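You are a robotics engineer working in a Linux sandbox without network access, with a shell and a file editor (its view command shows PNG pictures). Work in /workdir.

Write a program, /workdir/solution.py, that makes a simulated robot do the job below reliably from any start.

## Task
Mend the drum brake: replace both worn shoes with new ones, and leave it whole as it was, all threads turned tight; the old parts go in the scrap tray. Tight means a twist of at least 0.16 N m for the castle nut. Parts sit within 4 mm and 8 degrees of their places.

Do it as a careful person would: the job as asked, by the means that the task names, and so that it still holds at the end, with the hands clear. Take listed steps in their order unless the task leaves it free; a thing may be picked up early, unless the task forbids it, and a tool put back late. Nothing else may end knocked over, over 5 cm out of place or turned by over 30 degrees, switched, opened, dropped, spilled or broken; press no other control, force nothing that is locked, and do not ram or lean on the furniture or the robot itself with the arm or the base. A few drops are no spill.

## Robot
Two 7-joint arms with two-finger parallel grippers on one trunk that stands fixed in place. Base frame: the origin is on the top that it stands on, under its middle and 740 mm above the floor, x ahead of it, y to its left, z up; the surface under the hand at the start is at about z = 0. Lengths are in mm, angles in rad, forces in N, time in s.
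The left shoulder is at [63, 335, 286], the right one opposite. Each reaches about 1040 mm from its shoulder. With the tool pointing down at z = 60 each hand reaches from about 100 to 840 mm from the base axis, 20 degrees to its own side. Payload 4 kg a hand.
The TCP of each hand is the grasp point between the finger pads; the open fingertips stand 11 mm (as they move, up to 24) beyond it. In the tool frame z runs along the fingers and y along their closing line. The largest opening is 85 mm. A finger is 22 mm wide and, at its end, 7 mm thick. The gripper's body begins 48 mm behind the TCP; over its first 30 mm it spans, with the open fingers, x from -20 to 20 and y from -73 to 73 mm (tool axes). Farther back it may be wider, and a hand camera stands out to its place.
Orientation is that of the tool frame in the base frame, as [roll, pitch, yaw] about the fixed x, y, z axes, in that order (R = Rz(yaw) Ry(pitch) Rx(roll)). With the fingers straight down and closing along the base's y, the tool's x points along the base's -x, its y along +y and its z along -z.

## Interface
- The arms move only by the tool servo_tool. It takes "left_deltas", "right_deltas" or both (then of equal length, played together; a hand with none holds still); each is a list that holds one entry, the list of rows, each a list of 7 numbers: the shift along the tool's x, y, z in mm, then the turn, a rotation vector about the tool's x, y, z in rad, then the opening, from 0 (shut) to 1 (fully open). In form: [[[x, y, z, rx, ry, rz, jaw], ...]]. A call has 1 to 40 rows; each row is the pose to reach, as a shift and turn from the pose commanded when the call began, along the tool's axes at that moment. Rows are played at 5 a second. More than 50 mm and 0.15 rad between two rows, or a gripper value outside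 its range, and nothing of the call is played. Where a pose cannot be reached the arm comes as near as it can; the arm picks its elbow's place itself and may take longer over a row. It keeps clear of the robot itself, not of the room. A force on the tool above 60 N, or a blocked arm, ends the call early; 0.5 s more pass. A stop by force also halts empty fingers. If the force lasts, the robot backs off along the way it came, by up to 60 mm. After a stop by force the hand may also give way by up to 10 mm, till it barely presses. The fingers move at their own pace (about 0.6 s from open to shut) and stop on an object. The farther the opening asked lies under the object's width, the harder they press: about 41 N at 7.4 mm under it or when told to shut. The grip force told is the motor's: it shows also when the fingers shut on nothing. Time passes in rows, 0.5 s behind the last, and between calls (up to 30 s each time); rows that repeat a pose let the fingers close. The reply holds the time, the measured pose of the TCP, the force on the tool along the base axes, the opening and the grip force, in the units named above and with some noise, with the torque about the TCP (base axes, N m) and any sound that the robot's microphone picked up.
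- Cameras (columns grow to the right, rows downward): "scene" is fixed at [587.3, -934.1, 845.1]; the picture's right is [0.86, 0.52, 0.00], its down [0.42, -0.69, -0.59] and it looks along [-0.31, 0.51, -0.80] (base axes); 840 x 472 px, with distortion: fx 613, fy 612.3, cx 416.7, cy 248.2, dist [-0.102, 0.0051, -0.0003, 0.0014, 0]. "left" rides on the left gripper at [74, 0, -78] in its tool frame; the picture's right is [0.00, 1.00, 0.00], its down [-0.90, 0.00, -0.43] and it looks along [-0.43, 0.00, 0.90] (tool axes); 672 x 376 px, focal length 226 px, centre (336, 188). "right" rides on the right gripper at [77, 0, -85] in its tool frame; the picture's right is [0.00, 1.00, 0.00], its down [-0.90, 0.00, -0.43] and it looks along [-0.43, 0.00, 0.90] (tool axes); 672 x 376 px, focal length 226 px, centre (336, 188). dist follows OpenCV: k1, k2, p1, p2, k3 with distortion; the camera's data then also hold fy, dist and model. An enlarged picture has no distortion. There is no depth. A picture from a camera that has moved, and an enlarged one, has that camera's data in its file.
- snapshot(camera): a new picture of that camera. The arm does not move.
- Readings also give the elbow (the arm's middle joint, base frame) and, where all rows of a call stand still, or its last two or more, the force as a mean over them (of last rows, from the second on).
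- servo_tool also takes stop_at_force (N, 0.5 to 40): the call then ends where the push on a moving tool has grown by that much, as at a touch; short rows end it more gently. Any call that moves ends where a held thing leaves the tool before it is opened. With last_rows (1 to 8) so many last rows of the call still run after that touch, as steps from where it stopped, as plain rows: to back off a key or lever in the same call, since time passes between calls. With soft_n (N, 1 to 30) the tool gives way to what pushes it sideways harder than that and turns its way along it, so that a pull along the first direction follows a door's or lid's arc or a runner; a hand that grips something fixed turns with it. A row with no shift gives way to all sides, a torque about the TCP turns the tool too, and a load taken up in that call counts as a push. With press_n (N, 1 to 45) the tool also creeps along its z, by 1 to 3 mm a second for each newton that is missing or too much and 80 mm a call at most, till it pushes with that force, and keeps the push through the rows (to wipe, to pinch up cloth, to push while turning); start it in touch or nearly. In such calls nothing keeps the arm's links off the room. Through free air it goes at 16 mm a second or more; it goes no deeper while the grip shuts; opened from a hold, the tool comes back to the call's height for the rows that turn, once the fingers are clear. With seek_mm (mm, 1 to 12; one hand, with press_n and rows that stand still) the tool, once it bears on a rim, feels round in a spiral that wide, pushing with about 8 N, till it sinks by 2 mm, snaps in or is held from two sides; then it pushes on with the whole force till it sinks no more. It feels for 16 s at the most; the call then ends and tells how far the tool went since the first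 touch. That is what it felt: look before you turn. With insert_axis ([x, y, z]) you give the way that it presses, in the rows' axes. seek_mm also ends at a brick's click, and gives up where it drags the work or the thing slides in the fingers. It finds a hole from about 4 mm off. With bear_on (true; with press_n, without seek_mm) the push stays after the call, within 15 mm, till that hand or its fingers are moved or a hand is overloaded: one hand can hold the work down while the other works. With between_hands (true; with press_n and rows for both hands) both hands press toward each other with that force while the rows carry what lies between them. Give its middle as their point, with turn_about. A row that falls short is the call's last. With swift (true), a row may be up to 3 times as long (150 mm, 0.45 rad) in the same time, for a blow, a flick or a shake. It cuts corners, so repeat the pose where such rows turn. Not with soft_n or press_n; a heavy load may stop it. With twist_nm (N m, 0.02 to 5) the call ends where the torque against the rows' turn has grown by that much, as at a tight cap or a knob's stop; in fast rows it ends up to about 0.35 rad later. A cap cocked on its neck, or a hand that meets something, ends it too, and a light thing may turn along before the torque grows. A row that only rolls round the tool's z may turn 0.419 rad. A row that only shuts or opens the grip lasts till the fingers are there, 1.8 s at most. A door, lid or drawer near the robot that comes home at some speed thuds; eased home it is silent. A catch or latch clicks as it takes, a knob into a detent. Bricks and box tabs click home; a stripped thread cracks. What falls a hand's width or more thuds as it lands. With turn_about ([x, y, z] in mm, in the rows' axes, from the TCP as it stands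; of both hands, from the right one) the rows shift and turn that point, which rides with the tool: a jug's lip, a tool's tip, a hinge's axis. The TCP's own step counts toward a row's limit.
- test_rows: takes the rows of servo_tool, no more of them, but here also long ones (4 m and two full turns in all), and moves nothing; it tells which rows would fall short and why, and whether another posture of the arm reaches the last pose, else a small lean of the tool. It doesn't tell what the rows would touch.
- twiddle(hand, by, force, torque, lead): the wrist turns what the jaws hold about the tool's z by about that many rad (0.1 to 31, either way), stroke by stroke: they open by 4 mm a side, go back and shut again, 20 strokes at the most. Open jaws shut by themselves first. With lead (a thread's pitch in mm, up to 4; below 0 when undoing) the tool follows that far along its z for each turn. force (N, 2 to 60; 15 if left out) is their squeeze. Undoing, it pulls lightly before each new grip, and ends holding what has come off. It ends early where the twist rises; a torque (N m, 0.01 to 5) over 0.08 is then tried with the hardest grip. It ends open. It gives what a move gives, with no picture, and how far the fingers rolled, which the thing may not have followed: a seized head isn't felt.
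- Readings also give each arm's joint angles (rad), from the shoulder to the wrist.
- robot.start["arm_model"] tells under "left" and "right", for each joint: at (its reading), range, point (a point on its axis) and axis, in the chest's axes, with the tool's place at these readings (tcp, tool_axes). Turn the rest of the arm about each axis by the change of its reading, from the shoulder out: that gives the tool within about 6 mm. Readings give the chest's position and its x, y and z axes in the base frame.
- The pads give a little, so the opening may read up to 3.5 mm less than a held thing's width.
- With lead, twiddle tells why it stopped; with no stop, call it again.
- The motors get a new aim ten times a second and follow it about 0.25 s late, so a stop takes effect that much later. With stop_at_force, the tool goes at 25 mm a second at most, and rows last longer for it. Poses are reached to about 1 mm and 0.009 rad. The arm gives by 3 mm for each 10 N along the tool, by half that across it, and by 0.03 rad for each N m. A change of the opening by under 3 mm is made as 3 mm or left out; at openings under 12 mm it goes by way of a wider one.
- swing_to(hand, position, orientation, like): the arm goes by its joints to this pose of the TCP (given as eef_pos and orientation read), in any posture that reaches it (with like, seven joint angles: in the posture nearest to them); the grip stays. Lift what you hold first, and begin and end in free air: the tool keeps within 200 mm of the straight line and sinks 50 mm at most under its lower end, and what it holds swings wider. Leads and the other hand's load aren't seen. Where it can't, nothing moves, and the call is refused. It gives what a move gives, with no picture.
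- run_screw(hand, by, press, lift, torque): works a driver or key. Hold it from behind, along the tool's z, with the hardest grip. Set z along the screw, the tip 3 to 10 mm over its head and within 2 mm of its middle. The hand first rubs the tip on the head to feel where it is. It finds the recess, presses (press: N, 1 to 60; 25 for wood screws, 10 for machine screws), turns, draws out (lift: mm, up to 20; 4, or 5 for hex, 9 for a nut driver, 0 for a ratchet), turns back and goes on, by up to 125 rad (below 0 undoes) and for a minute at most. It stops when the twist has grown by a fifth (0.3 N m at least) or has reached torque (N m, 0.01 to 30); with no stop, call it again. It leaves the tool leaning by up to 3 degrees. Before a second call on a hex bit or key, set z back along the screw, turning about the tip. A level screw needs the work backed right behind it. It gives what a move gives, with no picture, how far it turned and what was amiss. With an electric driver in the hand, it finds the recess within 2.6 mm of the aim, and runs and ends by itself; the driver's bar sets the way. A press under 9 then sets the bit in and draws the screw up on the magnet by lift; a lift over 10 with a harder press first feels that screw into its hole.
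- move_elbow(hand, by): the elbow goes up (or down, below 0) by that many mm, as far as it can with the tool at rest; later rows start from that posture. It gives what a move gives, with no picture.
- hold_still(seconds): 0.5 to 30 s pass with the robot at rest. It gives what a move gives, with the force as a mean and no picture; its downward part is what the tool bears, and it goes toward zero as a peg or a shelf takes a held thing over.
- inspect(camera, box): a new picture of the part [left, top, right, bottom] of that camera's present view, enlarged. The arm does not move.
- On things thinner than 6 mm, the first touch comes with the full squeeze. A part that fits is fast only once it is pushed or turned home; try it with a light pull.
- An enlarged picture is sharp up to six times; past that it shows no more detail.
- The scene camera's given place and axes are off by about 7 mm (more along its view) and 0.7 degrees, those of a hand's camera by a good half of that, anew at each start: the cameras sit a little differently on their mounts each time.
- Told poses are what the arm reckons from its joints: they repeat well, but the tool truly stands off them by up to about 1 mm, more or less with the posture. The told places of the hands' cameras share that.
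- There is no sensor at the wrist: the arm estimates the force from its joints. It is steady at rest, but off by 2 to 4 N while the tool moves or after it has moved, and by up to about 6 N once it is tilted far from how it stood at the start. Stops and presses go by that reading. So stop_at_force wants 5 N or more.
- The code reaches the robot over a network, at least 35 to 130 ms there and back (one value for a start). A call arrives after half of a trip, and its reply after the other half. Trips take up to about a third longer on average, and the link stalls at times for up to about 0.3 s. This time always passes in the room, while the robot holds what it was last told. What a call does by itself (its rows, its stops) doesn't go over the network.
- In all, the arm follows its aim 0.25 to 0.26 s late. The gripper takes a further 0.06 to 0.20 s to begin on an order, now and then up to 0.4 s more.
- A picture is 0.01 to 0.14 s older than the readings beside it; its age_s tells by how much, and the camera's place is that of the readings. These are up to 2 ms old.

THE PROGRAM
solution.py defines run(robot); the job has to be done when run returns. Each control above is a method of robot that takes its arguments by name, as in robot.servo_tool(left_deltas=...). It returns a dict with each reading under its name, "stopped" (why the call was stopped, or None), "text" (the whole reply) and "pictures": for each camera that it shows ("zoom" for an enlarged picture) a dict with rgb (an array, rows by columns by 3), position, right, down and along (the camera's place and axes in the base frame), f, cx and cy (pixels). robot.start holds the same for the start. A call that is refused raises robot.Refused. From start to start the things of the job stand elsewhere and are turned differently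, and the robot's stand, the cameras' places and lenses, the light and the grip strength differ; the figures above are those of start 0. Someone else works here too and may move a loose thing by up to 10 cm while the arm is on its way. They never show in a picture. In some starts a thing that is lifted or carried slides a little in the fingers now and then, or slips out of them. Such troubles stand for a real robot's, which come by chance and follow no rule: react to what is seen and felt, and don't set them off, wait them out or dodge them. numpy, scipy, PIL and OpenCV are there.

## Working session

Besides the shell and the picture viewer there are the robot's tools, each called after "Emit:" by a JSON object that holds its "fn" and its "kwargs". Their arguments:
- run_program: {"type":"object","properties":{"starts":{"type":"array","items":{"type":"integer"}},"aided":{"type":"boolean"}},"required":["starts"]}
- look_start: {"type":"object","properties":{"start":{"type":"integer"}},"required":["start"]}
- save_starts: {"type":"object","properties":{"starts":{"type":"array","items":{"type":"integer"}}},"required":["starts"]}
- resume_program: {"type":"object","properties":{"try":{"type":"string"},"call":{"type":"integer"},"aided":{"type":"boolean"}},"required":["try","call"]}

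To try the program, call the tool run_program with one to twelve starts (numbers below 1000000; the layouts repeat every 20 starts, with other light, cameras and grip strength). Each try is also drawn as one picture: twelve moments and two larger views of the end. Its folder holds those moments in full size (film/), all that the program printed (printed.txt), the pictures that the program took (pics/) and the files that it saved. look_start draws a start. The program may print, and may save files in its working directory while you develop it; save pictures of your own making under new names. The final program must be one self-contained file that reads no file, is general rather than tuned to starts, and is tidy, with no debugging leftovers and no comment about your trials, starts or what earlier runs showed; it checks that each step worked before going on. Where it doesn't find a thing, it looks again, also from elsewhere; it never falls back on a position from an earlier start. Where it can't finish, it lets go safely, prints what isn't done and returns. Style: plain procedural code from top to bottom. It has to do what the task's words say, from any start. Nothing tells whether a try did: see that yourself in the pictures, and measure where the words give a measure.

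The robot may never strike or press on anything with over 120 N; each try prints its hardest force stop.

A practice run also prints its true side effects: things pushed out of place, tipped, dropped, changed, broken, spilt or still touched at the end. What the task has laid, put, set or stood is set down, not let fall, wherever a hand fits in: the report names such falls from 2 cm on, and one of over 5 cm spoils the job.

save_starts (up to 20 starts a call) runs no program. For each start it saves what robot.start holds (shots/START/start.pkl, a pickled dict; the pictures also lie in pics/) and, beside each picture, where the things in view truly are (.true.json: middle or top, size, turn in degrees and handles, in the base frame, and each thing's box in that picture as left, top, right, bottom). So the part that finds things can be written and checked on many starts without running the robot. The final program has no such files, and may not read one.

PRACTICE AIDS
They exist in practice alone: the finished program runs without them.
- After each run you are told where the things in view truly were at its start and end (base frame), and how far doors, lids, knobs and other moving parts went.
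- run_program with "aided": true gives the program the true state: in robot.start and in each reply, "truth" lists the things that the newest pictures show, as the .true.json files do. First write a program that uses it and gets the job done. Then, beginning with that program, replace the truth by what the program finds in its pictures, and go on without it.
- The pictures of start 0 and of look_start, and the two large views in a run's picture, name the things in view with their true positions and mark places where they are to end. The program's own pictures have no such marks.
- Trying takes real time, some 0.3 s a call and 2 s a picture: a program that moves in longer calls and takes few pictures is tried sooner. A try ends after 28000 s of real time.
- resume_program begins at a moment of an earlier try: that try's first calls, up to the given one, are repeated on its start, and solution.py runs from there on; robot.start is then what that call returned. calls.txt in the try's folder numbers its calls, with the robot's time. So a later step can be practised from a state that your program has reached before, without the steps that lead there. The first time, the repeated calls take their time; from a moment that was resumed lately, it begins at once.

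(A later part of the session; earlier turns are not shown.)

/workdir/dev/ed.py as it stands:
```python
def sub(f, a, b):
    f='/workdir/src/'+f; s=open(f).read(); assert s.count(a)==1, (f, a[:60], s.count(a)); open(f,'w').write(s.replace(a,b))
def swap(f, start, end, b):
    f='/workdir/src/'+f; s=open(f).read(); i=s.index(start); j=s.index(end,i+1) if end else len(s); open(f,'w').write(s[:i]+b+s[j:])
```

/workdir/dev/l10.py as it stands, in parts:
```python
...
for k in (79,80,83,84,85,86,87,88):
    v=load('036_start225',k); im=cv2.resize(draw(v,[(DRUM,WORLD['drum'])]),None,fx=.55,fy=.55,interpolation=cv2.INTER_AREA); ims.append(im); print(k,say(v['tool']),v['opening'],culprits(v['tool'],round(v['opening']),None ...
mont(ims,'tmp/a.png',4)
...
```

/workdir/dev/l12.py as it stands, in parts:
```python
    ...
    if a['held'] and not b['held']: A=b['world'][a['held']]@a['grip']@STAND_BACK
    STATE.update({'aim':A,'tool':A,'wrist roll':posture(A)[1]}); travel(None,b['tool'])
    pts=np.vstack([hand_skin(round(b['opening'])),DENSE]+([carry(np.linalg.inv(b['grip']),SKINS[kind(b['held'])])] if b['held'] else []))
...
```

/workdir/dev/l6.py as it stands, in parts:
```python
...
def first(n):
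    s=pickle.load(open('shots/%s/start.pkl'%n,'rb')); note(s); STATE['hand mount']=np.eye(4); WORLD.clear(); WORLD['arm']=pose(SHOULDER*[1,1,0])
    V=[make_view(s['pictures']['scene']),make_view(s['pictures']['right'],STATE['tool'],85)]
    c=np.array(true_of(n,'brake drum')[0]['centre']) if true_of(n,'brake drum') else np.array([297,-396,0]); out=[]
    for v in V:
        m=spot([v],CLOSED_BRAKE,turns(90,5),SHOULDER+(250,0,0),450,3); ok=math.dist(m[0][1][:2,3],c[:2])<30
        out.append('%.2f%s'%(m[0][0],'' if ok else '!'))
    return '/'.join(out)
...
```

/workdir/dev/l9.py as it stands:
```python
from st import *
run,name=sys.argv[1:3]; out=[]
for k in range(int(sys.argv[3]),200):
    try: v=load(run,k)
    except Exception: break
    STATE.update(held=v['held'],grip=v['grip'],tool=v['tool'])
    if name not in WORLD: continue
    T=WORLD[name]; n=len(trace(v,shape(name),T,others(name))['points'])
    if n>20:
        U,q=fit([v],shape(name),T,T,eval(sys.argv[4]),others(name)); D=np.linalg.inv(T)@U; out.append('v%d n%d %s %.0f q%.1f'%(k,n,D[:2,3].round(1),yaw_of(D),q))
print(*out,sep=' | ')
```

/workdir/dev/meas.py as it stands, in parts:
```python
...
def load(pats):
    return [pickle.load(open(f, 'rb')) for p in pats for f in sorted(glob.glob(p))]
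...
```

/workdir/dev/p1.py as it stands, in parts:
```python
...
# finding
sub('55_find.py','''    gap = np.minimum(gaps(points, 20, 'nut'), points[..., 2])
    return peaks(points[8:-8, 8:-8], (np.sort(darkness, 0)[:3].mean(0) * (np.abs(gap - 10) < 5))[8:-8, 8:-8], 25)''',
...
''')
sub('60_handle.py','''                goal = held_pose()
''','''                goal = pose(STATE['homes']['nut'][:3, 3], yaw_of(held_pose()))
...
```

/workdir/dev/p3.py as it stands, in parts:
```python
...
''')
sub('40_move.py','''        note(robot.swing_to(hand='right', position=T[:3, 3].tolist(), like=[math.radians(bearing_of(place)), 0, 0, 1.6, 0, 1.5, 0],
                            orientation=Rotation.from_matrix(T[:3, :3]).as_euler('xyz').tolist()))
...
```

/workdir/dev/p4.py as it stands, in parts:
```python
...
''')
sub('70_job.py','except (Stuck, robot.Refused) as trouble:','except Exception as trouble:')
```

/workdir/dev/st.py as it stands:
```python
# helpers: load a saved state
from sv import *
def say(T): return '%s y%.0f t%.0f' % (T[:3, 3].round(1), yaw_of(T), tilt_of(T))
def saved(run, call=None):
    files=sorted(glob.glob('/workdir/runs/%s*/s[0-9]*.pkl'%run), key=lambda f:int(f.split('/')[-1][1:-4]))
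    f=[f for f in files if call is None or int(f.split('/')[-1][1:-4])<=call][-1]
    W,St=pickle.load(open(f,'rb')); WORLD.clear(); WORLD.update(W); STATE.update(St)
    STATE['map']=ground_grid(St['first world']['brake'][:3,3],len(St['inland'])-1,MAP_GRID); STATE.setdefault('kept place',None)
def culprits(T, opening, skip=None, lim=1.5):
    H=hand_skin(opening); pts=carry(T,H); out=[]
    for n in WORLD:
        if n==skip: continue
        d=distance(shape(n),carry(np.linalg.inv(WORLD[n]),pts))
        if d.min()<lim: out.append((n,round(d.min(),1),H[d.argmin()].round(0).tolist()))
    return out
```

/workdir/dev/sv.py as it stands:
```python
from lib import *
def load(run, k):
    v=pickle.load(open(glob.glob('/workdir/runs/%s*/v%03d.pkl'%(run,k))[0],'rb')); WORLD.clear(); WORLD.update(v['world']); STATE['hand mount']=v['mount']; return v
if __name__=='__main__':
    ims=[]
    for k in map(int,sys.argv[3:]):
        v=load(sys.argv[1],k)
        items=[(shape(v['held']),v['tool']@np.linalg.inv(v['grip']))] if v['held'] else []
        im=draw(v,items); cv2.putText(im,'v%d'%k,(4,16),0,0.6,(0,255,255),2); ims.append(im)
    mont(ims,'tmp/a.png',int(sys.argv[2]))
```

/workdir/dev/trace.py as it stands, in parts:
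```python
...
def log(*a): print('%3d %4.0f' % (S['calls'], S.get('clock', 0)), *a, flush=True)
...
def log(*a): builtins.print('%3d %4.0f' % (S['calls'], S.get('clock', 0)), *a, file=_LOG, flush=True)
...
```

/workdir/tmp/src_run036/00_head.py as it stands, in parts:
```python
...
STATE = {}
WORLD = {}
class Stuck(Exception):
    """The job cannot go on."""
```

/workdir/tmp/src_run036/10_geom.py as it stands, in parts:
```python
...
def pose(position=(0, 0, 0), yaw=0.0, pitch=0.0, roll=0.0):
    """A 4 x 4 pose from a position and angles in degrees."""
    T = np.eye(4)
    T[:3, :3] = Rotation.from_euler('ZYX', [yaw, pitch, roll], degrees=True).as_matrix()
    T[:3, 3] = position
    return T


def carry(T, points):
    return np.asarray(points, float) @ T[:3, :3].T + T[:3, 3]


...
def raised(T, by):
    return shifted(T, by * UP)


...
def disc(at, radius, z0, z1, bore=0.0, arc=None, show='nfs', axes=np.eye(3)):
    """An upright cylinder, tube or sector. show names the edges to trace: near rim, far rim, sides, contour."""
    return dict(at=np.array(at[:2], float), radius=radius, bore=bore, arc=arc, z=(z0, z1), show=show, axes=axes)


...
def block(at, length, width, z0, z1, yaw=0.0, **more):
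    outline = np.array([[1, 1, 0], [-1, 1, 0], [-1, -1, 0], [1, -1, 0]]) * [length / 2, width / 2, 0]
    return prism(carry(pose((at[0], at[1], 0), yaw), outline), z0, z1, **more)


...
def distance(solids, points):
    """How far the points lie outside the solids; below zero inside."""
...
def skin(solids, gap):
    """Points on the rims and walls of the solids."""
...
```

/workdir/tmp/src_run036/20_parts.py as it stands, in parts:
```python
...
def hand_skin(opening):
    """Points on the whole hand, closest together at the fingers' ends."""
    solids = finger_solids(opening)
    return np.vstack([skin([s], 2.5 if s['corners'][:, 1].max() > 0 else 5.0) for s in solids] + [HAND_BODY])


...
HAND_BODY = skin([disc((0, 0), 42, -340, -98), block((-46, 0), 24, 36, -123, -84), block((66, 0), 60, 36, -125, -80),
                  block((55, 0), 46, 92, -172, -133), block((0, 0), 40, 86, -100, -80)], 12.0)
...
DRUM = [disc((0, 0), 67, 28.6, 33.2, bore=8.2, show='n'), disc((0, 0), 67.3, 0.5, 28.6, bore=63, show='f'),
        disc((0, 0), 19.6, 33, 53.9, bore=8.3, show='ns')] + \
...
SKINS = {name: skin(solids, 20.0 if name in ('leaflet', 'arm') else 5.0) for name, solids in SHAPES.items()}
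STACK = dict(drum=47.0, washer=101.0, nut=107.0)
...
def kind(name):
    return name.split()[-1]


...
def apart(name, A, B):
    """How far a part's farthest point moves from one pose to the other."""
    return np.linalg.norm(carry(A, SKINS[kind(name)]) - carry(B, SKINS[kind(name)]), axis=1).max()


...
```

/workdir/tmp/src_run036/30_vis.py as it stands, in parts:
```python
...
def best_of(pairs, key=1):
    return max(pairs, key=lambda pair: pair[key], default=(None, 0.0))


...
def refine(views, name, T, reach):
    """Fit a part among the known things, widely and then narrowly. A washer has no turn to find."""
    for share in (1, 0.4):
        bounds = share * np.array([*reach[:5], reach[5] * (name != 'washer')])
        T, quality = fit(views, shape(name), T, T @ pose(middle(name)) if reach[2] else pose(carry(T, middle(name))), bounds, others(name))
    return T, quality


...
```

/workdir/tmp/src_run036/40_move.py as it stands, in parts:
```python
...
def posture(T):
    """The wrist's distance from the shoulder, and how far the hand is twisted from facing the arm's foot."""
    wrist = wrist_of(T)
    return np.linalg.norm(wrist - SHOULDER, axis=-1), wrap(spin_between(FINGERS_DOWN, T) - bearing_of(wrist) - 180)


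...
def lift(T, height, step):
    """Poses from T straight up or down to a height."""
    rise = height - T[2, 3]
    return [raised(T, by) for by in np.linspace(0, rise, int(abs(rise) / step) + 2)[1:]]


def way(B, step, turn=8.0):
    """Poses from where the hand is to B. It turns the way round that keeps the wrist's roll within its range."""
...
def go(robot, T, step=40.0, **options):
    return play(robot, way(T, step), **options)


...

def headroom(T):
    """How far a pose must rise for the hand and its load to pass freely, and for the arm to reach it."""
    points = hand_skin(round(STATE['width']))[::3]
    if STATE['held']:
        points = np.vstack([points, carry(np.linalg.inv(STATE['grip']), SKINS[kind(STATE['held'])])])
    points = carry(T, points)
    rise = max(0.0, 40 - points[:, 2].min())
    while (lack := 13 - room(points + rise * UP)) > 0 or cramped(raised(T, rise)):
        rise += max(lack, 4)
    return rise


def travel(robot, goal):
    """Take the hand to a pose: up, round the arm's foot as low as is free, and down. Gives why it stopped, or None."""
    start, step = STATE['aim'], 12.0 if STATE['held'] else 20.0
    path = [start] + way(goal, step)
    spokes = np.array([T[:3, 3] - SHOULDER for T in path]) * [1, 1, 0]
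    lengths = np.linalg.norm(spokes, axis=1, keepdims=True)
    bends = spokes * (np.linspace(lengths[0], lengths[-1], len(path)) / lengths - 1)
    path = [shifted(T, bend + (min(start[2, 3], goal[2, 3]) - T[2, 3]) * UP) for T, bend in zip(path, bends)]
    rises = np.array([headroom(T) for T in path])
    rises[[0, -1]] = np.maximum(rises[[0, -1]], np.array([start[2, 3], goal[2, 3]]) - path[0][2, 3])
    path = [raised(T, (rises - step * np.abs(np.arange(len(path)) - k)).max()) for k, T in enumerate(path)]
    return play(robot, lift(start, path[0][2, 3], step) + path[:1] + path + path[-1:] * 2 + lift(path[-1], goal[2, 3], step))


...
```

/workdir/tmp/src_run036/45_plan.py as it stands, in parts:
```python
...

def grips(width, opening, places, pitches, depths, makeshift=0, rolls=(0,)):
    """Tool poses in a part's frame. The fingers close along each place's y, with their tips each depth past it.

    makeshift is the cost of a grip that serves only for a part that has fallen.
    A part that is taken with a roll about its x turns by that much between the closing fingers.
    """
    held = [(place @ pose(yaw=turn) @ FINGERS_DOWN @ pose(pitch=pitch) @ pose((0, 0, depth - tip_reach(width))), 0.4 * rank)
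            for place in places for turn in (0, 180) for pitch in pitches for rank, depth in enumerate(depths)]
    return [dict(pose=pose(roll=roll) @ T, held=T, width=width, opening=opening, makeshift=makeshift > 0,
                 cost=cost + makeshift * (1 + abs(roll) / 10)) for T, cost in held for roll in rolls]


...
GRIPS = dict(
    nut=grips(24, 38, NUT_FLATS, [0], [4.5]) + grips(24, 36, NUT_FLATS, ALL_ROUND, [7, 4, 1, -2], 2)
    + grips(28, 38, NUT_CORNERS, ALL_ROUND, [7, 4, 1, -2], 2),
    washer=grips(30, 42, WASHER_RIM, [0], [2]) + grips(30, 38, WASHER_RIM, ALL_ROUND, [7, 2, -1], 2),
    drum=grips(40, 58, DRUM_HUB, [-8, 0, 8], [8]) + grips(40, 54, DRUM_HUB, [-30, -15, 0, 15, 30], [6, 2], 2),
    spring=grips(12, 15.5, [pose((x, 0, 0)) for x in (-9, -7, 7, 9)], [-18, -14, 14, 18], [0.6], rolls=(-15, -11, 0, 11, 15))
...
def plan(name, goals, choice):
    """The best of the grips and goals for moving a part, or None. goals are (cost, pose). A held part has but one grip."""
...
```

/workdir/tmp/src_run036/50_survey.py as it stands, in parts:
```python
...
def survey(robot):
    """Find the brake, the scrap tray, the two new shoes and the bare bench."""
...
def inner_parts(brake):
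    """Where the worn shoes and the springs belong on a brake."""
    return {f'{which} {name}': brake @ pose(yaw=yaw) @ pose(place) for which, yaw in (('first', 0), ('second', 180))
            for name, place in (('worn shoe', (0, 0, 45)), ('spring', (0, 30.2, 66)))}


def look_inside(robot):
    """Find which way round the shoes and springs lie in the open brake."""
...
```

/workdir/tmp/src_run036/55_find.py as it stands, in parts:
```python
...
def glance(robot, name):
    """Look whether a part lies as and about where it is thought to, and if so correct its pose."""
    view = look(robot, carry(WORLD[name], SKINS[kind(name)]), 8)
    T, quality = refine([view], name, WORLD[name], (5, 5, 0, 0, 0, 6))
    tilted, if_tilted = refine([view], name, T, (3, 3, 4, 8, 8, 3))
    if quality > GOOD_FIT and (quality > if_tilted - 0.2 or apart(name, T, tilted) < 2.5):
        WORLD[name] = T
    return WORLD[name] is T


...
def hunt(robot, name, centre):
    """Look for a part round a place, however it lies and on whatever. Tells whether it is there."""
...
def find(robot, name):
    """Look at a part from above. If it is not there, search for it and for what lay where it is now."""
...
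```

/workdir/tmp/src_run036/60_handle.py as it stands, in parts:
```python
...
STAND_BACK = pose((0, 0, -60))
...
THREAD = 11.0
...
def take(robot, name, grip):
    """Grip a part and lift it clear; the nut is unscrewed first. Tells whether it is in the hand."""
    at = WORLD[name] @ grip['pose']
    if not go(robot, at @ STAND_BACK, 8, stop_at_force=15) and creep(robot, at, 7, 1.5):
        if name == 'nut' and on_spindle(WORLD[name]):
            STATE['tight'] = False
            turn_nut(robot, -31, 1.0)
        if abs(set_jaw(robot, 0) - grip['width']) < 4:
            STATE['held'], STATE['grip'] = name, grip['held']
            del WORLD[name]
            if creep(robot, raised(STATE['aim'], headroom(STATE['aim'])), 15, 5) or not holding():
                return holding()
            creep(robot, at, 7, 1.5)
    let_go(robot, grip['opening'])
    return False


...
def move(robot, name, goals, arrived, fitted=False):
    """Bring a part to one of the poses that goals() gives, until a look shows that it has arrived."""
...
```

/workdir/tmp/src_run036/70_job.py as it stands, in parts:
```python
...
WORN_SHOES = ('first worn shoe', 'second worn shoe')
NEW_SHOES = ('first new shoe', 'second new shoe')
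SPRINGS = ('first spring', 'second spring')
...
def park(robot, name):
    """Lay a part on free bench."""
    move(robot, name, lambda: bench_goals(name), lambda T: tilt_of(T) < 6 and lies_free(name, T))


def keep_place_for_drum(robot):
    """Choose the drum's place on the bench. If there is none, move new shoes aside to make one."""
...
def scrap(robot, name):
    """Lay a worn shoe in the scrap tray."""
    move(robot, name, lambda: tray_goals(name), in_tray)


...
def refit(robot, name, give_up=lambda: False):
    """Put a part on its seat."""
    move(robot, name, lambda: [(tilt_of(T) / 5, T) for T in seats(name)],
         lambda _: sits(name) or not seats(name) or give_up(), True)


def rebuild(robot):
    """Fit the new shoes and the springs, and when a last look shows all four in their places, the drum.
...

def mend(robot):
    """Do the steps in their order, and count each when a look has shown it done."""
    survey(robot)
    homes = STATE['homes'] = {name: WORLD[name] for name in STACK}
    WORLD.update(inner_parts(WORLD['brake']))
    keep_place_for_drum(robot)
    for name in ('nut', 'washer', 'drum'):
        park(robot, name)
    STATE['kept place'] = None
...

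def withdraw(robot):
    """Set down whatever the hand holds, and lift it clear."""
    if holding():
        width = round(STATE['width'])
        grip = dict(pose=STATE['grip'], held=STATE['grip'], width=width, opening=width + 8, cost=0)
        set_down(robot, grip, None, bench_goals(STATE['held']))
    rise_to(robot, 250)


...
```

```bash
cd /workdir && cat > dev/l13.py <<'E'
from st import *
g=hunt.__globals__; run='036_start225'; saved(run)
DENSE=skin([disc((0, 0), 42, -340, -98), block((-46, 0), 24, 36, -123, -84), block((66, 0), 60, 36, -125, -80), block((55, 0), 46, 92, -172, -133), block((0, 0), 40, 86, -100, -80)], 4.0)
def play(robot,path,**k): P.extend(path)
g['play']=play
def rep(tag,P,op):
    pts=np.vstack([hand_skin(round(op)),DENSE])
    D=np.array([distance(DRUM,carry(np.linalg.inv(WORLD['drum'])@T,pts)) for T in P]); i,j=np.unravel_index(D.argmin(),D.shape)
    print(tag,D.min().round(1),'hand pt',pts[j].round(),'drum pt',carry(np.linalg.inv(WORLD['drum'])@P[i],pts[j]).round(),i,len(P))
a=load(run,86); b=load(run,87); P=[]
STATE.update(held=None,width=a['opening'],jaw=b['opening'])
A=a['tool']; STATE.update({'aim':A,'tool':A,'wrist roll':posture(A)[1]}); travel(None,b['tool']); rep('travel',P,42)
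grip,goal=plan('washer',[(0,STATE['homes']['washer'])],[x for x in GRIPS['washer'] if not x['makeshift']])
at=WORLD['washer']@grip['pose']; print(say(at),say(b['tool']),posture(at))
A=b['tool']; STATE.update({'aim':A,'tool':A,'wrist roll':posture(A)[1]}); rep('diag',way(at@STAND_BACK,2),42)
STATE['aim']=at@STAND_BACK; rep('down',way(at,2),42); rep('up',lift(at,100,2),30)
E
python3 dev/l13.py; python3 dev/l9.py 036_start225 drum 76 30 | cut -c1-100
```

```text
travel -2.1 hand pt [ 6. 36. 12.] drum pt [-15. -63.  23.] 9 18
[ 403.6 -434.9   25.4] y-60 t178 [ 387.5 -411.9  108.7] y-60 t178 (np.float64(363.1654596508524), np.float64(-40.66608291433113))
diag 1.7 hand pt [-11.  28.  22.] drum pt [-35. -59.  34.] 3 19
down 8.2 hand pt [-14.  62. -51.] drum pt [-66. -36.  27.] 30 31
up 8.6 hand pt [-14.  58. -48.] drum pt [-65. -39.  27.] 0 38Traceback (most recent call last):
  File "/workdir/dev/l9.py", line 10, in <module>
    U,q=fit([v],shape(name),T,T,eval(sys.argv[4]),others(name)); D=np.linalg.inv(T)@U; out.append('v%d n%d %s %.0f q%.1f'%(k,n,D[:2,3].round(1),yaw_of(D),q))
        ~~~^^^^^^^^^^^^^^^^^^^^^^^^^^^^^^^^^^^^^^^^^^^^^^^^^^^^
  File "/workdir/src/30_vis.py", line 192, in fit
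    reach = np.array(reach, float)[free]
            ~~~~~~~~~~~~~~~~~~~~~~^^^^^^
IndexError: too many indices for array: array is 0-dimensional, but 1 were indexed
```

```bash
cd /workdir
python3 - <<'E'
import sys; sys.path.insert(0,'/workdir/dev')
from ed import *
swap('40_move.py','def headroom(T):','    rise = max(0.0, 40','''def headroom(T):
    """How far a pose must rise for the arm to reach it, and for the hand to pass freely with its load or its moving fingers."""
    if STATE['held']:
        more = carry(np.linalg.inv(STATE['grip']), SKINS[kind(STATE['held'])])
    else:
        more = hand_skin(round(STATE['jaw']))[::3]
    points = carry(T, np.vstack([HAND_BODY, hand_skin(round(STATE['width']))[::3], more]))
''')
sub('40_move.py','def travel(robot, goal):','def travel(robot, goal, **options):')
sub('40_move.py','''    return play(robot, lift(start, path[0][2, 3], step) + path[:1] + path + path[-1:] * 2 + lift(path[-1], goal[2, 3], step))''',
'''    up, down = lift(start, path[0][2, 3], step), lift(path[-1], goal[2, 3], step)
    return play(robot, up + path[:1] + path + path[-1:] * 2 + down, **options)''')
sub('60_handle.py','if not go(robot, at @ STAND_BACK, 8, stop_at_force=15) and','if not travel(robot, at @ STAND_BACK, stop_at_force=15) and')
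sub('55_find.py','''    T, quality = refine([view], name, WORLD[name], (5, 5, 0, 0, 0, 6))
''','''    spins = range(-36, 36, 9) if name == 'drum' else [0]
    T, quality = best_of(refine([view], name, WORLD[name] @ pose(yaw=spin), (5, 5, 0, 0, 0, 6)) for spin in spins)
''')
swap('70_job.py','def mend(robot):','def withdraw','''def tighten_nut(robot):
    """Set the nut on the thread's start and turn it down until it is tight."""
    home = STATE['homes']['nut']
    move(robot, 'nut', lambda: [(0, raised(home, THREAD))], lambda T: STATE['tight'] and math.dist(T[:3, 3], home[:3, 3]) < 3, True)


def mend(robot):
    """Do the steps in their order, and count each when a look has shown it done."""
    survey(robot)
    homes = STATE['homes'] = {name: WORLD[name] for name in STACK}
    WORLD.update(inner_parts(WORLD['brake']))
    keep_place_for_drum(robot)
    for name in ('nut', 'washer', 'drum'):
        park(robot, name)
    STATE.update({'kept place': None, 'steps done': 1})

    look_inside(robot)
    homes.update({new: WORLD[worn] for new, worn in zip(NEW_SHOES, WORN_SHOES)})
    for name in SPRINGS:
        park(robot, name)
    STATE['steps done'] = 2

    for name in WORN_SHOES:
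        scrap(robot, name)

    for _ in range(3):
        STATE['steps done'] = 3
        rebuild(robot)
        STATE['steps done'] = 4
        refit(robot, 'washer')
        STATE['steps done'] = 5
        tighten_nut(robot)
        for name in WORN_SHOES:
            scrap(robot, name)
        STATE['steps done'] = 6
        find(robot, 'drum')
        if apart('drum', WORLD['drum'], homes['drum']) < 7:
            return
        keep_place_for_drum(robot)
        for name in ('nut', 'washer'):
            park(robot, name)
    raise Stuck('the drum does not stay as it was')


''')
E
grep -n "STEPS" -A2 src/70_job.py | head
```

```text
6:STEPS = ('take off the nut, the washer and the drum', 'unhook the springs', 'lay the worn shoes in the scrap tray',
7-         'fit the new shoes, the springs and the drum', 'put back the washer', 'turn the nut tight')
8-
--
152:        print(f'Stopped: {trouble}. Not done: {"; ".join(STEPS[STATE["steps done"]:])}.')
153-    withdraw(robot)
154-
```

```bash
cd /workdir && python3 - <<'E'
import sys; sys.path.insert(0,'/workdir/dev')
from ed import *
sub('70_job.py',"'put back the washer', 'turn the nut tight')","'put back the washer', 'turn the nut tight', 'check the drum')")
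swap('70_job.py','def tighten_nut(robot):','def withdraw','''def open_up(robot):
    """Take off the nut, the washer and the drum."""
    keep_place_for_drum(robot)
    for name in ('nut', 'washer', 'drum'):
        park(robot, name)
    STATE['kept place'] = None


def close_up(robot):
    """Put the brake together and turn the nut tight. Tells whether the drum then still stands as it did at first."""
    homes = STATE['homes']
    rebuild(robot)
    STATE['steps done'] = 4

    refit(robot, 'washer')
    STATE['steps done'] = 5

    move(robot, 'nut', lambda: [(0, raised(homes['nut'], THREAD))],
         lambda T: STATE['tight'] and math.dist(T[:3, 3], homes['nut'][:3, 3]) < 3, True)
    STATE['steps done'] = 6

    for name in WORN_SHOES:
        scrap(robot, name)
    find(robot, 'drum')
    return apart('drum', WORLD['drum'], homes['drum']) < 7


def mend(robot):
    """Do the steps in their order, and count each when a look has shown it done."""
    survey(robot)
    STATE['homes'] = {name: WORLD[name] for name in STACK}
    WORLD.update(inner_parts(WORLD['brake']))
    open_up(robot)
    STATE['steps done'] = 1

    look_inside(robot)
    STATE['homes'].update({new: WORLD[worn] for new, worn in zip(NEW_SHOES, WORN_SHOES)})
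    for name in SPRINGS:
        park(robot, name)
    STATE['steps done'] = 2

    for name in WORN_SHOES:
        scrap(robot, name)

    for again in (False, True):
        STATE['steps done'] = 3
        if again:
            open_up(robot)
        if close_up(robot):
            return
    raise Stuck('the drum does not stay as it was')


''')
E
cat > dev/l14.py <<'E'
from st import *
import time
g=hunt.__globals__
for n,k in ((225,92),(225,89),(225,76),(225,74),(239,62),(239,56)):
    run='036_start%d'%n; saved(run); v=load(run,k); STATE['held']=None
    g['look']=lambda *a: v
    T=WORLD['drum']; t=time.time(); r=glance(None,'drum'); print(n,k,r,say(T),say(WORLD['drum']),'%.1fs'%(time.time()-t))
E
python3 dev/l14.py; python3 dev/l12.py 036_start239 | tail -4; python3 dev/l13.py
```

```text
225 92 True [ 297.1 -395.8   47. ] y99 t0 [ 296.7 -396.2   47. ] y84 t0 1.2s
225 89 True [ 297.1 -395.8   47. ] y99 t0 [ 297.1 -396.6   47. ] y84 t0 1.1s
225 76 True [ 297.2 -395.8   47. ] y99 t0 [ 297.1 -395.8   47. ] y99 t0 1.7s
225 74 True [ 545.8 -568.    -0.1] y90 t0 [ 545.8 -568.    -0.1] y90 t0 1.7s
239 62 True [ 296.9 -396.1   47. ] y99 t0 [ 297.  -395.9   47. ] y100 t0 1.1s
239 56 True [ 297.4 -395.7   47. ] y99 t0 [ 296.9 -396.1   47. ] y99 t0 1.7s
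v37 None 13.1 hand pt [ 96. -18. -80.] leaf pt [-110.   -2.  191.] 10 32
v48 second spring 13.0 hand pt [ 14. -68. -69.] leaf pt [187. -37. 129.] 12 33
v54 None 12.6 hand pt [  8. -44.  12.] leaf pt [203.  -7. 181.] 16 26
v55 drum 13.5 hand pt [-10. -67.  60.] leaf pt [217.  30. 244.] 19 53
travel 5.5 hand pt [-6. 28. 22.] drum pt [-33. -59.  39.] 17 18
[ 403.6 -434.9   25.4] y-60 t178 [ 387.5 -411.9  108.7] y-60 t178 (np.float64(363.1654596508524), np.float64(-40.66608291433113))
diag 1.7 hand pt [-11.  28.  22.] drum pt [-35. -59.  34.] 3 19
down 8.2 hand pt [-14.  62. -51.] drum pt [-66. -36.  27.] 30 31
up 8.6 hand pt [-14.  58. -48.] drum pt [-65. -39.  27.] 0 38
```

```bash
cd /workdir && cat > dev/turned.py <<'E'

D.update(p=0.55, seed=5)
_rebuild = rebuild
def rebuild(robot):
    home = STATE['homes']['drum']
    if not D.get('turned') and D['rng'].random() < 0.3:
        log('  ** drum goes on turned'); STATE['homes']['drum'] = home @ pose(yaw=15)
    D['turned'] = True
    _rebuild(robot); STATE['homes']['drum'] = home
E
cat src/*.py dev/trace.py dev/drop.py dev/turned.py > solution.py && python3 -c "import ast;ast.parse(open('solution.py').read())" && df -h /workdir | tail -1
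```

```text
/dev/vda        252G  9.2G   72G  12% /
```

Emit:
{"fn": "run_program", "kwargs": {"starts": [104,119,121,124,126,128,138,139,111,117], "aided": true}}

```text
start 104: the program ran to its end; ended at 3805 s after 978 calls; force stops 0; side effects: none; picture: runs/037_start104/film.png
truly, at the start (base frame, mm): new brake shoe middle [354.0, -598.0, 14.0], turned 43.0 degrees; new brake shoe middle [525.0, -620.0, 14.0], turned -36.0 degrees; brake drum middle [297.0, -396.0, 74.0], turned -45.0 degrees; thick brass washer middle [297.0, -396.0, 104.0], turned -45.0 degrees; castle nut middle [297.0, -396.0, 114.0], turned -45.0 degrees; leaflet middle [519.0, -265.0, 133.0], turned -26.0 degrees
truly, at the end (base frame, mm): new brake shoe middle [273.0, -372.0, 59.0], turned 135.0 degrees; brake drum middle [296.0, -396.0, 74.0], turned -45.0 degrees; thick brass washer middle [298.0, -396.0, 104.0], turned 161.0 degrees; castle nut middle [297.0, -396.0, 115.0], turned 132.0 degrees; worn shoe middle [130.0, -104.0, 32.0], turned -134.0 degrees; worn shoe middle [191.0, -172.0, 18.0], turned 136.0 degrees; scrap tray top [159.0, -138.0, 4.0], turned -45.0 degrees; leaflet middle [519.0, -265.0, 133.0], turned -26.0 degrees; scrap tray middle [159.0, -138.0, 18.0], turned -45.0 degrees
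The brake is mended.

start 119: the program ran to its end; ended at 656 s after 133 calls; force stops 0; side effects: none; picture: runs/037_start119/film.png
truly, at the start (base frame, mm): new brake shoe middle [370.0, -529.0, 14.0], turned -66.0 degrees; new brake shoe middle [491.0, -589.0, 14.0], turned 100.0 degrees; brake drum middle [297.0, -396.0, 74.0], turned -45.0 degrees; thick brass washer middle [297.0, -396.0, 104.0], turned -45.0 degrees; castle nut middle [297.0, -396.0, 114.0], turned -45.0 degrees; scrap tray top [159.0, -138.0, 4.0], turned -45.0 degrees; leaflet middle [473.0, -290.0, 133.0], turned -49.0 degrees
truly, at the end (base frame, mm): new brake shoe middle [370.0, -529.0, 14.0], turned -66.0 degrees; new brake shoe middle [491.0, -589.0, 14.0], turned 100.0 degrees; brake drum middle [297.0, -396.0, 74.0], turned -45.0 degrees; thick brass washer middle [297.0, -396.0, 104.0], turned -45.0 degrees; castle nut middle [158.0, -549.0, 8.0], turned 165.0 degrees; scrap tray top [159.0, -138.0, 4.0], turned -45.0 degrees; leaflet middle [473.0, -290.0, 133.0], turned -49.0 degrees
Stopped: there is no way to grip the nut. Not done: take off the nut, the washer and the drum; unhook the springs; lay the worn shoes in the scrap tray; fit the new shoes, the springs and the drum; put back the washer; turn the nut tight; check the drum.

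start 121: the program ran to its end; ended at 4453 s after 992 calls; force stops 0; side effects: none; picture: runs/037_start121/film.png
truly, at the start (base frame, mm): new brake shoe middle [454.0, -645.0, 14.0], turned 134.0 degrees; new brake shoe middle [538.0, -549.0, 14.0], turned -129.0 degrees; brake drum middle [368.0, -467.0, 74.0], turned -45.0 degrees; thick brass washer middle [368.0, -467.0, 104.0], turned -45.0 degrees; castle nut middle [368.0, -467.0, 114.0], turned -45.0 degrees; scrap tray top [230.0, -209.0, 4.0], turned -45.0 degrees; leaflet middle [653.0, -310.0, 133.0], turned -60.0 degrees
truly, at the end (base frame, mm): new brake shoe middle [454.0, -645.0, 14.0], turned 134.0 degrees; green return spring middle [347.0, -488.0, 66.0], turned -45.0 degrees; new brake shoe middle [520.0, -569.0, 14.0], turned -131.0 degrees; green return spring middle [389.0, -445.0, 66.0], turned -45.0 degrees; brake drum middle [544.0, -504.0, 29.0], turned 146.0 degrees; thick brass washer middle [284.0, -558.0, 3.0], turned -46.0 degrees; castle nut middle [327.0, -609.0, 8.0], turned 30.0 degrees; worn shoe middle [391.0, -490.0, 59.0], turned -45.0 degrees; worn shoe middle [344.0, -443.0, 59.0], turned 135.0 degrees; scrap tray top [230.0, -209.0, 4.0], turned -45.0 degrees; leaflet middle [662.0, -304.0, 133.0], turned -59.0 degrees; cork friction disc middle [728.0, -735.0, 28.0], turned -22.0 degrees; cork friction disc middle [622.0, -841.0, 28.0], turned -36.0 degrees
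Stopped: the drum could not be brought to its place. Not done: take off the nut, the washer and the drum; unhook the springs; lay the worn shoes in the scrap tray; fit the new shoes, the springs and the drum; put back the washer; turn the nut tight; check the drum.

start 124: the program ran to its end; ended at 3142 s after 770 calls; force stops 0; side effects: none; picture: runs/037_start124/film.png
truly, at the start (base frame, mm): new brake shoe middle [354.0, -598.0, 14.0], turned 43.0 degrees; new brake shoe middle [525.0, -620.0, 14.0], turned -36.0 degrees; brake drum middle [297.0, -396.0, 74.0], turned -45.0 degrees; thick brass washer middle [297.0, -396.0, 104.0], turned -45.0 degrees; castle nut middle [297.0, -396.0, 114.0], turned -45.0 degrees; scrap tray top [159.0, -138.0, 4.0], turned -45.0 degrees; leaflet middle [519.0, -265.0, 133.0], turned -26.0 degrees
truly, at the end (base frame, mm): new brake shoe middle [273.0, -373.0, 59.0], turned 136.0 degrees; brake drum middle [297.0, -396.0, 74.0], turned -45.0 degrees; thick brass washer middle [298.0, -396.0, 104.0], turned -9.0 degrees; castle nut middle [297.0, -396.0, 115.0], turned 73.0 degrees; worn shoe middle [149.0, -106.0, 18.0], turned 105.0 degrees; worn shoe middle [191.0, -172.0, 18.0], turned 135.0 degrees; leaflet middle [519.0, -265.0, 133.0], turned -26.0 degrees; scrap tray middle [159.0, -138.0, 18.0], turned -45.0 degrees
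The brake is mended.

start 126: the program ran to its end; ended at 2225 s after 560 calls; force stops 0; side effects: none; picture: runs/037_start126/film.png
truly, at the start (base frame, mm): new brake shoe middle [284.0, -544.0, 14.0], turned 26.0 degrees; new brake shoe middle [456.0, -394.0, 14.0], turned -144.0 degrees; brake drum middle [262.0, -361.0, 74.0], turned -45.0 degrees; thick brass washer middle [262.0, -361.0, 104.0], turned -45.0 degrees; castle nut middle [262.0, -361.0, 114.0], turned -45.0 degrees; scrap tray top [124.0, -103.0, 4.0], turned -45.0 degrees; leaflet middle [553.0, -177.0, 133.0], turned -39.0 degrees
truly, at the end (base frame, mm): 
Stopped: the drum was not found. Not done: fit the new shoes, the springs and the drum; put back the washer; turn the nut tight; check the drum.

start 128: the program ran to its end; ended at 2171 s after 565 calls; force stops 0; side effects: none; picture: runs/037_start128/film.png
truly, at the start (base frame, mm): new brake shoe middle [472.0, -549.0, 14.0], turned -69.0 degrees; new brake shoe middle [311.0, -573.0, 14.0], turned 60.0 degrees; brake drum middle [332.0, -431.0, 74.0], turned -45.0 degrees; thick brass washer middle [332.0, -431.0, 104.0], turned -45.0 degrees; castle nut middle [332.0, -431.0, 114.0], turned -45.0 degrees; scrap tray top [194.0, -173.0, 4.0], turned -45.0 degrees; leaflet middle [554.0, -230.0, 133.0], turned -42.0 degrees; cork friction disc middle [587.0, -806.0, 28.0], turned -36.0 degrees; scrap tray middle [194.0, -173.0, 18.0], turned -45.0 degrees; cork friction disc middle [693.0, -700.0, 28.0], turned -22.0 degrees
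truly, at the end (base frame, mm): new brake shoe middle [309.0, -408.0, 59.0], turned 135.0 degrees; new brake shoe middle [356.0, -455.0, 59.0], turned -45.0 degrees; brake drum middle [332.0, -432.0, 74.0], turned -45.0 degrees; thick brass washer middle [333.0, -431.0, 104.0], turned -49.0 degrees; castle nut middle [332.0, -431.0, 115.0], turned 14.0 degrees; worn shoe middle [226.0, -183.0, 18.0], turned -15.0 degrees; worn shoe middle [163.0, -143.0, 17.0], turned -45.0 degrees; scrap tray top [194.0, -173.0, 4.0], turned -45.0 degrees; leaflet middle [554.0, -230.0, 133.0], turned -42.0 degrees; scrap tray middle [194.0, -173.0, 18.0], turned -45.0 degrees
The brake is mended.

start 138: the program ran to its end; ended at 2181 s after 593 calls; force stops 0; side effects: none; picture: runs/037_start138/film.png
truly, at the start (base frame, mm): new brake shoe middle [209.0, -502.0, 14.0], turned 38.0 degrees; new brake shoe middle [482.0, -525.0, 14.0], turned -179.0 degrees; brake drum middle [297.0, -396.0, 74.0], turned -45.0 degrees; thick brass washer middle [297.0, -396.0, 104.0], turned -45.0 degrees; castle nut middle [297.0, -396.0, 114.0], turned -45.0 degrees; scrap tray top [159.0, -138.0, 4.0], turned -45.0 degrees; leaflet middle [465.0, -113.0, 133.0], turned -57.0 degrees
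truly, at the end (base frame, mm): new brake shoe middle [274.0, -373.0, 59.0], turned 135.0 degrees; brake drum middle [297.0, -397.0, 74.0], turned -45.0 degrees; thick brass washer middle [298.0, -396.0, 104.0], turned -56.0 degrees; castle nut middle [297.0, -396.0, 115.0], turned 72.0 degrees; worn shoe middle [128.0, -106.0, 18.0], turned -45.0 degrees; worn shoe middle [193.0, -172.0, 18.0], turned 135.0 degrees; scrap tray top [159.0, -138.0, 4.0], turned -45.0 degrees; leaflet middle [465.0, -113.0, 133.0], turned -57.0 degrees; scrap tray middle [159.0, -138.0, 18.0], turned -45.0 degrees
The brake is mended.

start 139: the program ran to its end; ended at 2699 s after 732 calls; force stops 1, the hardest at 60 N; side effects: none; picture: runs/037_start139/film.png
truly, at the start (base frame, mm): new brake shoe middle [370.0, -529.0, 14.0], turned -66.0 degrees; new brake shoe middle [491.0, -589.0, 14.0], turned 100.0 degrees; brake drum middle [297.0, -396.0, 74.0], turned -45.0 degrees; thick brass washer middle [297.0, -396.0, 104.0], turned -45.0 degrees; castle nut middle [297.0, -396.0, 114.0], turned -45.0 degrees; scrap tray top [159.0, -138.0, 4.0], turned -45.0 degrees; leaflet middle [473.0, -290.0, 133.0], turned -49.0 degrees; cork friction disc middle [552.0, -771.0, 28.0], turned -36.0 degrees; cork friction disc middle [658.0, -665.0, 28.0], turned -22.0 degrees
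truly, at the end (base frame, mm): new brake shoe middle [274.0, -373.0, 59.0], turned 135.0 degrees; new brake shoe middle [321.0, -419.0, 59.0], turned -45.0 degrees; brake drum middle [297.0, -396.0, 74.0], turned -45.0 degrees; thick brass washer middle [297.0, -396.0, 104.0], turned 48.0 degrees; castle nut middle [297.0, -396.0, 114.0], turned -115.0 degrees; worn shoe middle [128.0, -106.0, 18.0], turned -45.0 degrees; worn shoe middle [193.0, -174.0, 18.0], turned 134.0 degrees; scrap tray top [159.0, -138.0, 4.0], turned -45.0 degrees; leaflet middle [474.0, -290.0, 133.0], turned -49.0 degrees; scrap tray middle [159.0, -138.0, 18.0], turned -45.0 degrees
The brake is mended.

start 111: the program ran to its end; ended at 2081 s after 578 calls; force stops 0; side effects: none; picture: runs/037_start111/film.png
truly, at the start (base frame, mm): new brake shoe middle [375.0, -559.0, 14.0], turned 96.0 degrees; new brake shoe middle [411.0, -269.0, 14.0], turned -101.0 degrees; brake drum middle [262.0, -361.0, 74.0], turned -45.0 degrees; thick brass washer middle [262.0, -361.0, 104.0], turned -45.0 degrees; castle nut middle [262.0, -361.0, 114.0], turned -45.0 degrees; scrap tray top [124.0, -103.0, 4.0], turned -45.0 degrees; leaflet middle [535.0, -125.0, 133.0], turned -42.0 degrees
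truly, at the end (base frame, mm): new brake shoe middle [285.0, -384.0, 59.0], turned -45.0 degrees; new brake shoe middle [239.0, -337.0, 59.0], turned 134.0 degrees; brake drum middle [261.0, -361.0, 74.0], turned -45.0 degrees; thick brass washer middle [262.0, -360.0, 104.0], turned 110.0 degrees; castle nut middle [262.0, -361.0, 115.0], turned -169.0 degrees; worn shoe middle [92.0, -92.0, 18.0], turned 165.0 degrees; worn shoe middle [156.0, -137.0, 18.0], turned 135.0 degrees; scrap tray top [124.0, -103.0, 4.0], turned -45.0 degrees; scrap tray middle [124.0, -103.0, 18.0], turned -45.0 degrees; leaflet middle [535.0, -125.0, 133.0], turned -42.0 degrees
The brake is mended.

start 117: the program ran to its end; ended at 2950 s after 767 calls; force stops 0; side effects: none; picture: runs/037_start117/film.png
truly, at the start (base frame, mm): new brake shoe middle [353.0, -561.0, 14.0], turned 165.0 degrees; new brake shoe middle [492.0, -437.0, 14.0], turned -46.0 degrees; brake drum middle [297.0, -396.0, 74.0], turned -45.0 degrees; thick brass washer middle [297.0, -396.0, 104.0], turned -45.0 degrees; castle nut middle [297.0, -396.0, 114.0], turned -45.0 degrees; scrap tray top [159.0, -138.0, 4.0], turned -45.0 degrees; leaflet middle [443.0, -52.0, 133.0], turned -53.0 degrees; cork friction disc middle [658.0, -665.0, 28.0], turned -22.0 degrees; cork friction disc middle [552.0, -771.0, 28.0], turned -36.0 degrees
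truly, at the end (base frame, mm): new brake shoe middle [321.0, -419.0, 59.0], turned -45.0 degrees; new brake shoe middle [274.0, -373.0, 59.0], turned 134.0 degrees; brake drum middle [297.0, -396.0, 74.0], turned -45.0 degrees; thick brass washer middle [297.0, -396.0, 104.0], turned -45.0 degrees; castle nut middle [297.0, -396.0, 115.0], turned -48.0 degrees; worn shoe middle [138.0, -117.0, 17.0], turned 135.0 degrees; worn shoe middle [191.0, -171.0, 18.0], turned 135.0 degrees; scrap tray top [159.0, -138.0, 4.0], turned -45.0 degrees; leaflet middle [443.0, -52.0, 133.0], turned -52.0 degrees; scrap tray middle [159.0, -138.0, 18.0], turned -45.0 degrees
The brake is mended.
```

```bash
cd /workdir; cut -c1-170 runs/037_start119/log.txt | grep -v "fits\|places" | tail -32
```

```text
123  574   examine nut False  TRUE d[11.5 15.9  0.2] y165.0 t180
123  574   HUNT nut [ 169. -533.    8.] False [ 169.5 -533.    15.8] y154.9 t179.0 .09 0.09 0.11 0.10 v44 73s  TRUE d[11.5 15.9  0.2] y165.0 t180
124  574   ** hunt nut v29 MISSED [158.0, -549.0, 8.0] 165.0 180
132  622     identify [ 158.6 -549.3   15.8] y-75.0 t179.5 q 0.72 v45 39s
132  622   ** repaired [ 158.6 -549.3   15.8] y-75.0 t179.5 q 0.72  TRUE d[ 0.7 -0.4  0.2] y165.0 t180
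132  622 plan nut NONE 96 0s
132  622 plan nut NONE 96 0s
132  622 plan nut NONE 96 0s
132  622 plan nut NONE 576 0s
132  622   in the way of nut []
132  622 TROUBLE Traceback (most recent call last):
  File "solution.py", line 1818, in mend
    try: _mend(robot)
         ~~~~~^^^^^^^
  File "solution.py", line 1696, in mend
    open_up(robot)
    ~~~~~~~^^^^^^^
  File "solution.py", line 1668, in open_up
    park(robot, name)
    ~~~~^^^^^^^^^^^^^
  File "solution.py", line 1586, in park
    move(robot, name, lambda: bench_goals(name), lambda T: tilt_of(T) < 6 and lies_free(name, T))
    ~~~~^^^^^^^^^^^^^^^^^^^^^^^^^^^^^^^^^^^^^^^^^^^^^^^^^^^^^^^^^^^^^^^^^^^^^^^^^^^^^^^^^^^^^^^^^
  File "solution.py", line 1791, in move
    return _move(robot, name, *a, **k)
  File "solution.py", line 1570, in move
    make_way(robot, name)
    ~~~~~~~~^^^^^^^^^^^^^
  File "solution.py", line 1559, in make_way
    raise Stuck(f'there is no way to grip the {name}')
<run_path>.Stuck: there is no way to grip the nut
```

```bash
cd /workdir && grep -v "fits\|places\|elbow" runs/037_start121/log.txt | sed 's/ \+/ /g' | cut -c1-170 | sed -n '/plan drum/,$p' | head -60
```

```text
235 917 plan drum to [ 423.8 -290.6 -0.1] y120.0 t0.0 G [-0. -0. 61.] [ 0. 0. -1.] post [361. 3.] [375. -6.] tight 0.1 0.0 1s
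236 931 ! ['right hand out of reach, approached as far as the arm can: row 1'] [324.2, -589.0, 84.6]
239 938 glance drum True [ 367.8 -466.4 47. ] y99.2 t0.0 q 0.55 0.55 0.94 0.94 v69 TRUE d[-0.2 0.6 0.2] y-45.0 t0
245 957 take drum True w 39.6 z 172
247 962 DROP drum ('after', 149.71557198643052) [ 409.6 -374.6 113.6] y110.1 t0.1 rel [ 42. 92. 141.]
248 963 bring inf F [-0.4 -1.4 2.8]
250 966 glance drum False [ 409.8 -374.5 113.7] y110.1 t0.2 q 0.10 0.14 0.17 0.15 v70 TRUE d[-134.3 129.4 111.9] y146.0 t176
259 988 HUNT drum [ 410. -375. 141.] False [ 409.8 -374.5 113.7] y110.1 t0.2 .23 0.24 0.24 0.22 v74 31s TRUE d[-134.3 129.4 111.9] y146.0 t176
260 988 ** hunt drum v71 outside [544.0, -504.0, 29.0] 146.0 176
270 1043 changed [[482.0, -505.0], [554.0, -431.0], [622.0, -505.0]]
280 1094 ! ['right hand out of reach, approached as far as the arm can: row 1'] [482.9, -428.9, 217.1]
288 1110 identify [ 541.6 -502.8 20.1] y74.0 t0.0 q 0.30 v83 29s
288 1110 examine drum False TRUE d[-134.3 129.4 111.9] y146.0 t176
288 1110 HUNT drum [ 482. -505. 5.] False [ 409.8 -374.5 113.7] y110.1 t0.2 .14 0.14 0.27 0.27 v86 66s TRUE d[-134.3 129.4 111.9] y146.0 t176
289 1110 ** hunt drum v79 MISSED [544.0, -504.0, 29.0] 146.0 176
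297 1155 identify [ 550.2 -499.1 9.7] y11.1 t8.3 q 0.23 v87 29s
297 1155 ** repaired [ 550.2 -499.1 9.7] y11.1 t8.3 q 0.23 TRUE d[2.3 4.5 7.6] y146.0 t176
313 1247 identify [ 541.5 -543.3 -1.4] y-131.1 t0.2 q 0.73 v95 55s
313 1247 examine first new shoe True TRUE d[-0.6 0.4 -1.7] y-131.0 t0
313 1247 HUNT first new shoe [ 538. -549. 14.] True [ 541.5 -543.3 -1.4] y-131.1 t0.2 .21 0.20 0.60 0.57 v98 123s TRUE d[-0.6 0.4 -1.7] y-131.0 t0
314 1247 ** hunt first new shoe v91 OK [520.0, -569.0, 14.0] -131.0 0
314 1247 plan drum to [ 423.8 -290.6 -0.1] y30.0 t0.0 G [ 0. -0. 61.] [-0. 0. -1.] post [479. 3.] [375. -6.] tight 0.2 0.0 1s
317 1285 glance drum False [ 550.2 -499.1 9.7] y11.1 t8.3 q 0.20 0.20 0.43 0.43 v99 TRUE d[2.3 4.5 7.6] y146.0 t176
323 1301 take drum False w 57.6 z 129
325 1304 glance drum False [ 550.2 -499.1 9.7] y11.1 t8.3 q 0.23 0.22 0.43 0.44 v100 TRUE d[2.3 4.5 7.6] y146.0 t176
334 1326 identify [ 542.7 -504.2 17. ] y19.4 t0.0 q 0.29 v101 19s
334 1326 examine drum False TRUE d[2.3 4.5 7.6] y146.0 t176
350 1398 identify [ 541.6 -502.8 19.7] y50.5 t0.0 q 0.29 v109 20s
350 1398 examine drum False TRUE d[2.3 4.5 7.6] y146.0 t176
350 1398 HUNT drum [ 546. -499. 37.] False [ 550.2 -499.1 9.7] y11.1 t8.3 16 0.18 0.27 0.27 v112 42s TRUE d[2.3 4.5 7.6] y146.0 t176
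351 1398 ** hunt drum v105 MISSED [544.0, -504.0, 29.0] 146.0 176
359 1434 identify [ 550.8 -501.2 7.9] y12.3 t0.0 q 0.23 v113 20s
359 1434 ** repaired [ 550.8 -501.2 7.9] y12.3 t0.0 q 0.23 TRUE d[6.8 2.8 6.1] y146.0 t176
359 1434 plan drum to [ 423.8 -290.6 -0.1] y60.0 t0.0 G [ 0. -0. 61.] [-0. 0. -1.] post [528. -13.] [375. 9.] tight 0.2 0.0 0s
362 1462 glance drum False [ 550.8 -501.2 7.9] y12.3 t0.0 q 0.18 0.19 0.28 0.28 v117 TRUE d[6.8 2.8 6.1] y146.0 t176
368 1479 take drum False w 58.0 z 129
370 1481 glance drum False [ 550.8 -501.2 7.9] y12.3 t0.0 q 0.19 0.16 0.29 0.29 v118 TRUE d[6.8 2.8 6.1] y146.0 t176
379 1503 identify [ 542.6 -504.2 17.4] y21.2 t0.0 q 0.29 v119 20s
379 1503 examine drum False TRUE d[6.8 2.8 6.1] y146.0 t176
395 1576 identify [ 541.3 -503.1 19.5] y73.6 t0.0 q 0.30 v127 22s
395 1576 examine drum False TRUE d[6.8 2.8 6.1] y146.0 t176
403 1614 identify [ 543.4 -503.7 22.8] y51.8 t4.0 q 0.42 v131 27s
403 1614 examine drum False TRUE d[6.8 2.8 6.1] y146.0 t176
403 1614 HUNT drum [ 551. -501. 35.] False [ 550.8 -501.2 7.9] y12.3 t0.0 15 0.15 0.30 0.24 v134 71s TRUE d[6.8 2.8 6.1] y146.0 t176
404 1614 ** hunt drum v123 MISSED [544.0, -504.0, 29.0] 146.0 176
412 1657 identify [ 549.5 -501. 8.4] y14.2 t0.0 q 0.23 v135 32s
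412 1657 ** repaired [ 549.5 -501. 8.4] y14.2 t0.0 q 0.23 TRUE d[5.5 3. 6.6] y146.0 t176
412 1657 plan drum to [ 423.8 -290.6 -0.1] y30.0 t0.0 G [ 0. -0. 61.] [-0. 0. -1.] post [527. 18.] [375. 9.] tight 0.1 0.0 0s
415 1693 glance drum False [ 549.5 -501. 8.4] y14.2 t0.0 q 0.17 0.18 0.24 0.24 v139 TRUE d[5.5 3. 6.6] y146.0 t176
421 1710 take drum False w 58.0 z 129
423 1713 glance drum False [ 549.5 -501. 8.4] y14.2 t0.0 q 0.20 0.18 0.25 0.25 v140 TRUE d[5.5 3. 6.6] y146.0 t176
432 1736 identify [ 542.4 -504.2 17.4] y124.0 t0.0 q 0.27 v141 27s
432 1736 examine drum False TRUE d[5.5 3. 6.6] y146.0 t176
448 1825 identify [ 542.7 -504.1 16.7] y18.7 t0.0 q 0.28 v149 25s
448 1825 examine drum False TRUE d[5.5 3. 6.6] y146.0 t176
456 1866 identify [ 541.4 -503.1 20. ] y78.8 t0.0 q 0.30 v153 20s
456 1866 examine drum False TRUE d[5.5 3. 6.6] y146.0 t176
456 1866 HUNT drum [ 550. -501. 36.] False [ 549.5 -501. 8.4] y14.2 t0.0 15 0.16 0.26 0.26 v156 82s TRUE d[5.5 3. 6.6] y146.0 t176
457 1866 ** hunt drum v145 MISSED [544.0, -504.0, 29.0] 146.0 176
465 1902 identify [ 548.7 -496.8 8.3] y7.7 t0.0 q 0.23 v157 29s
```

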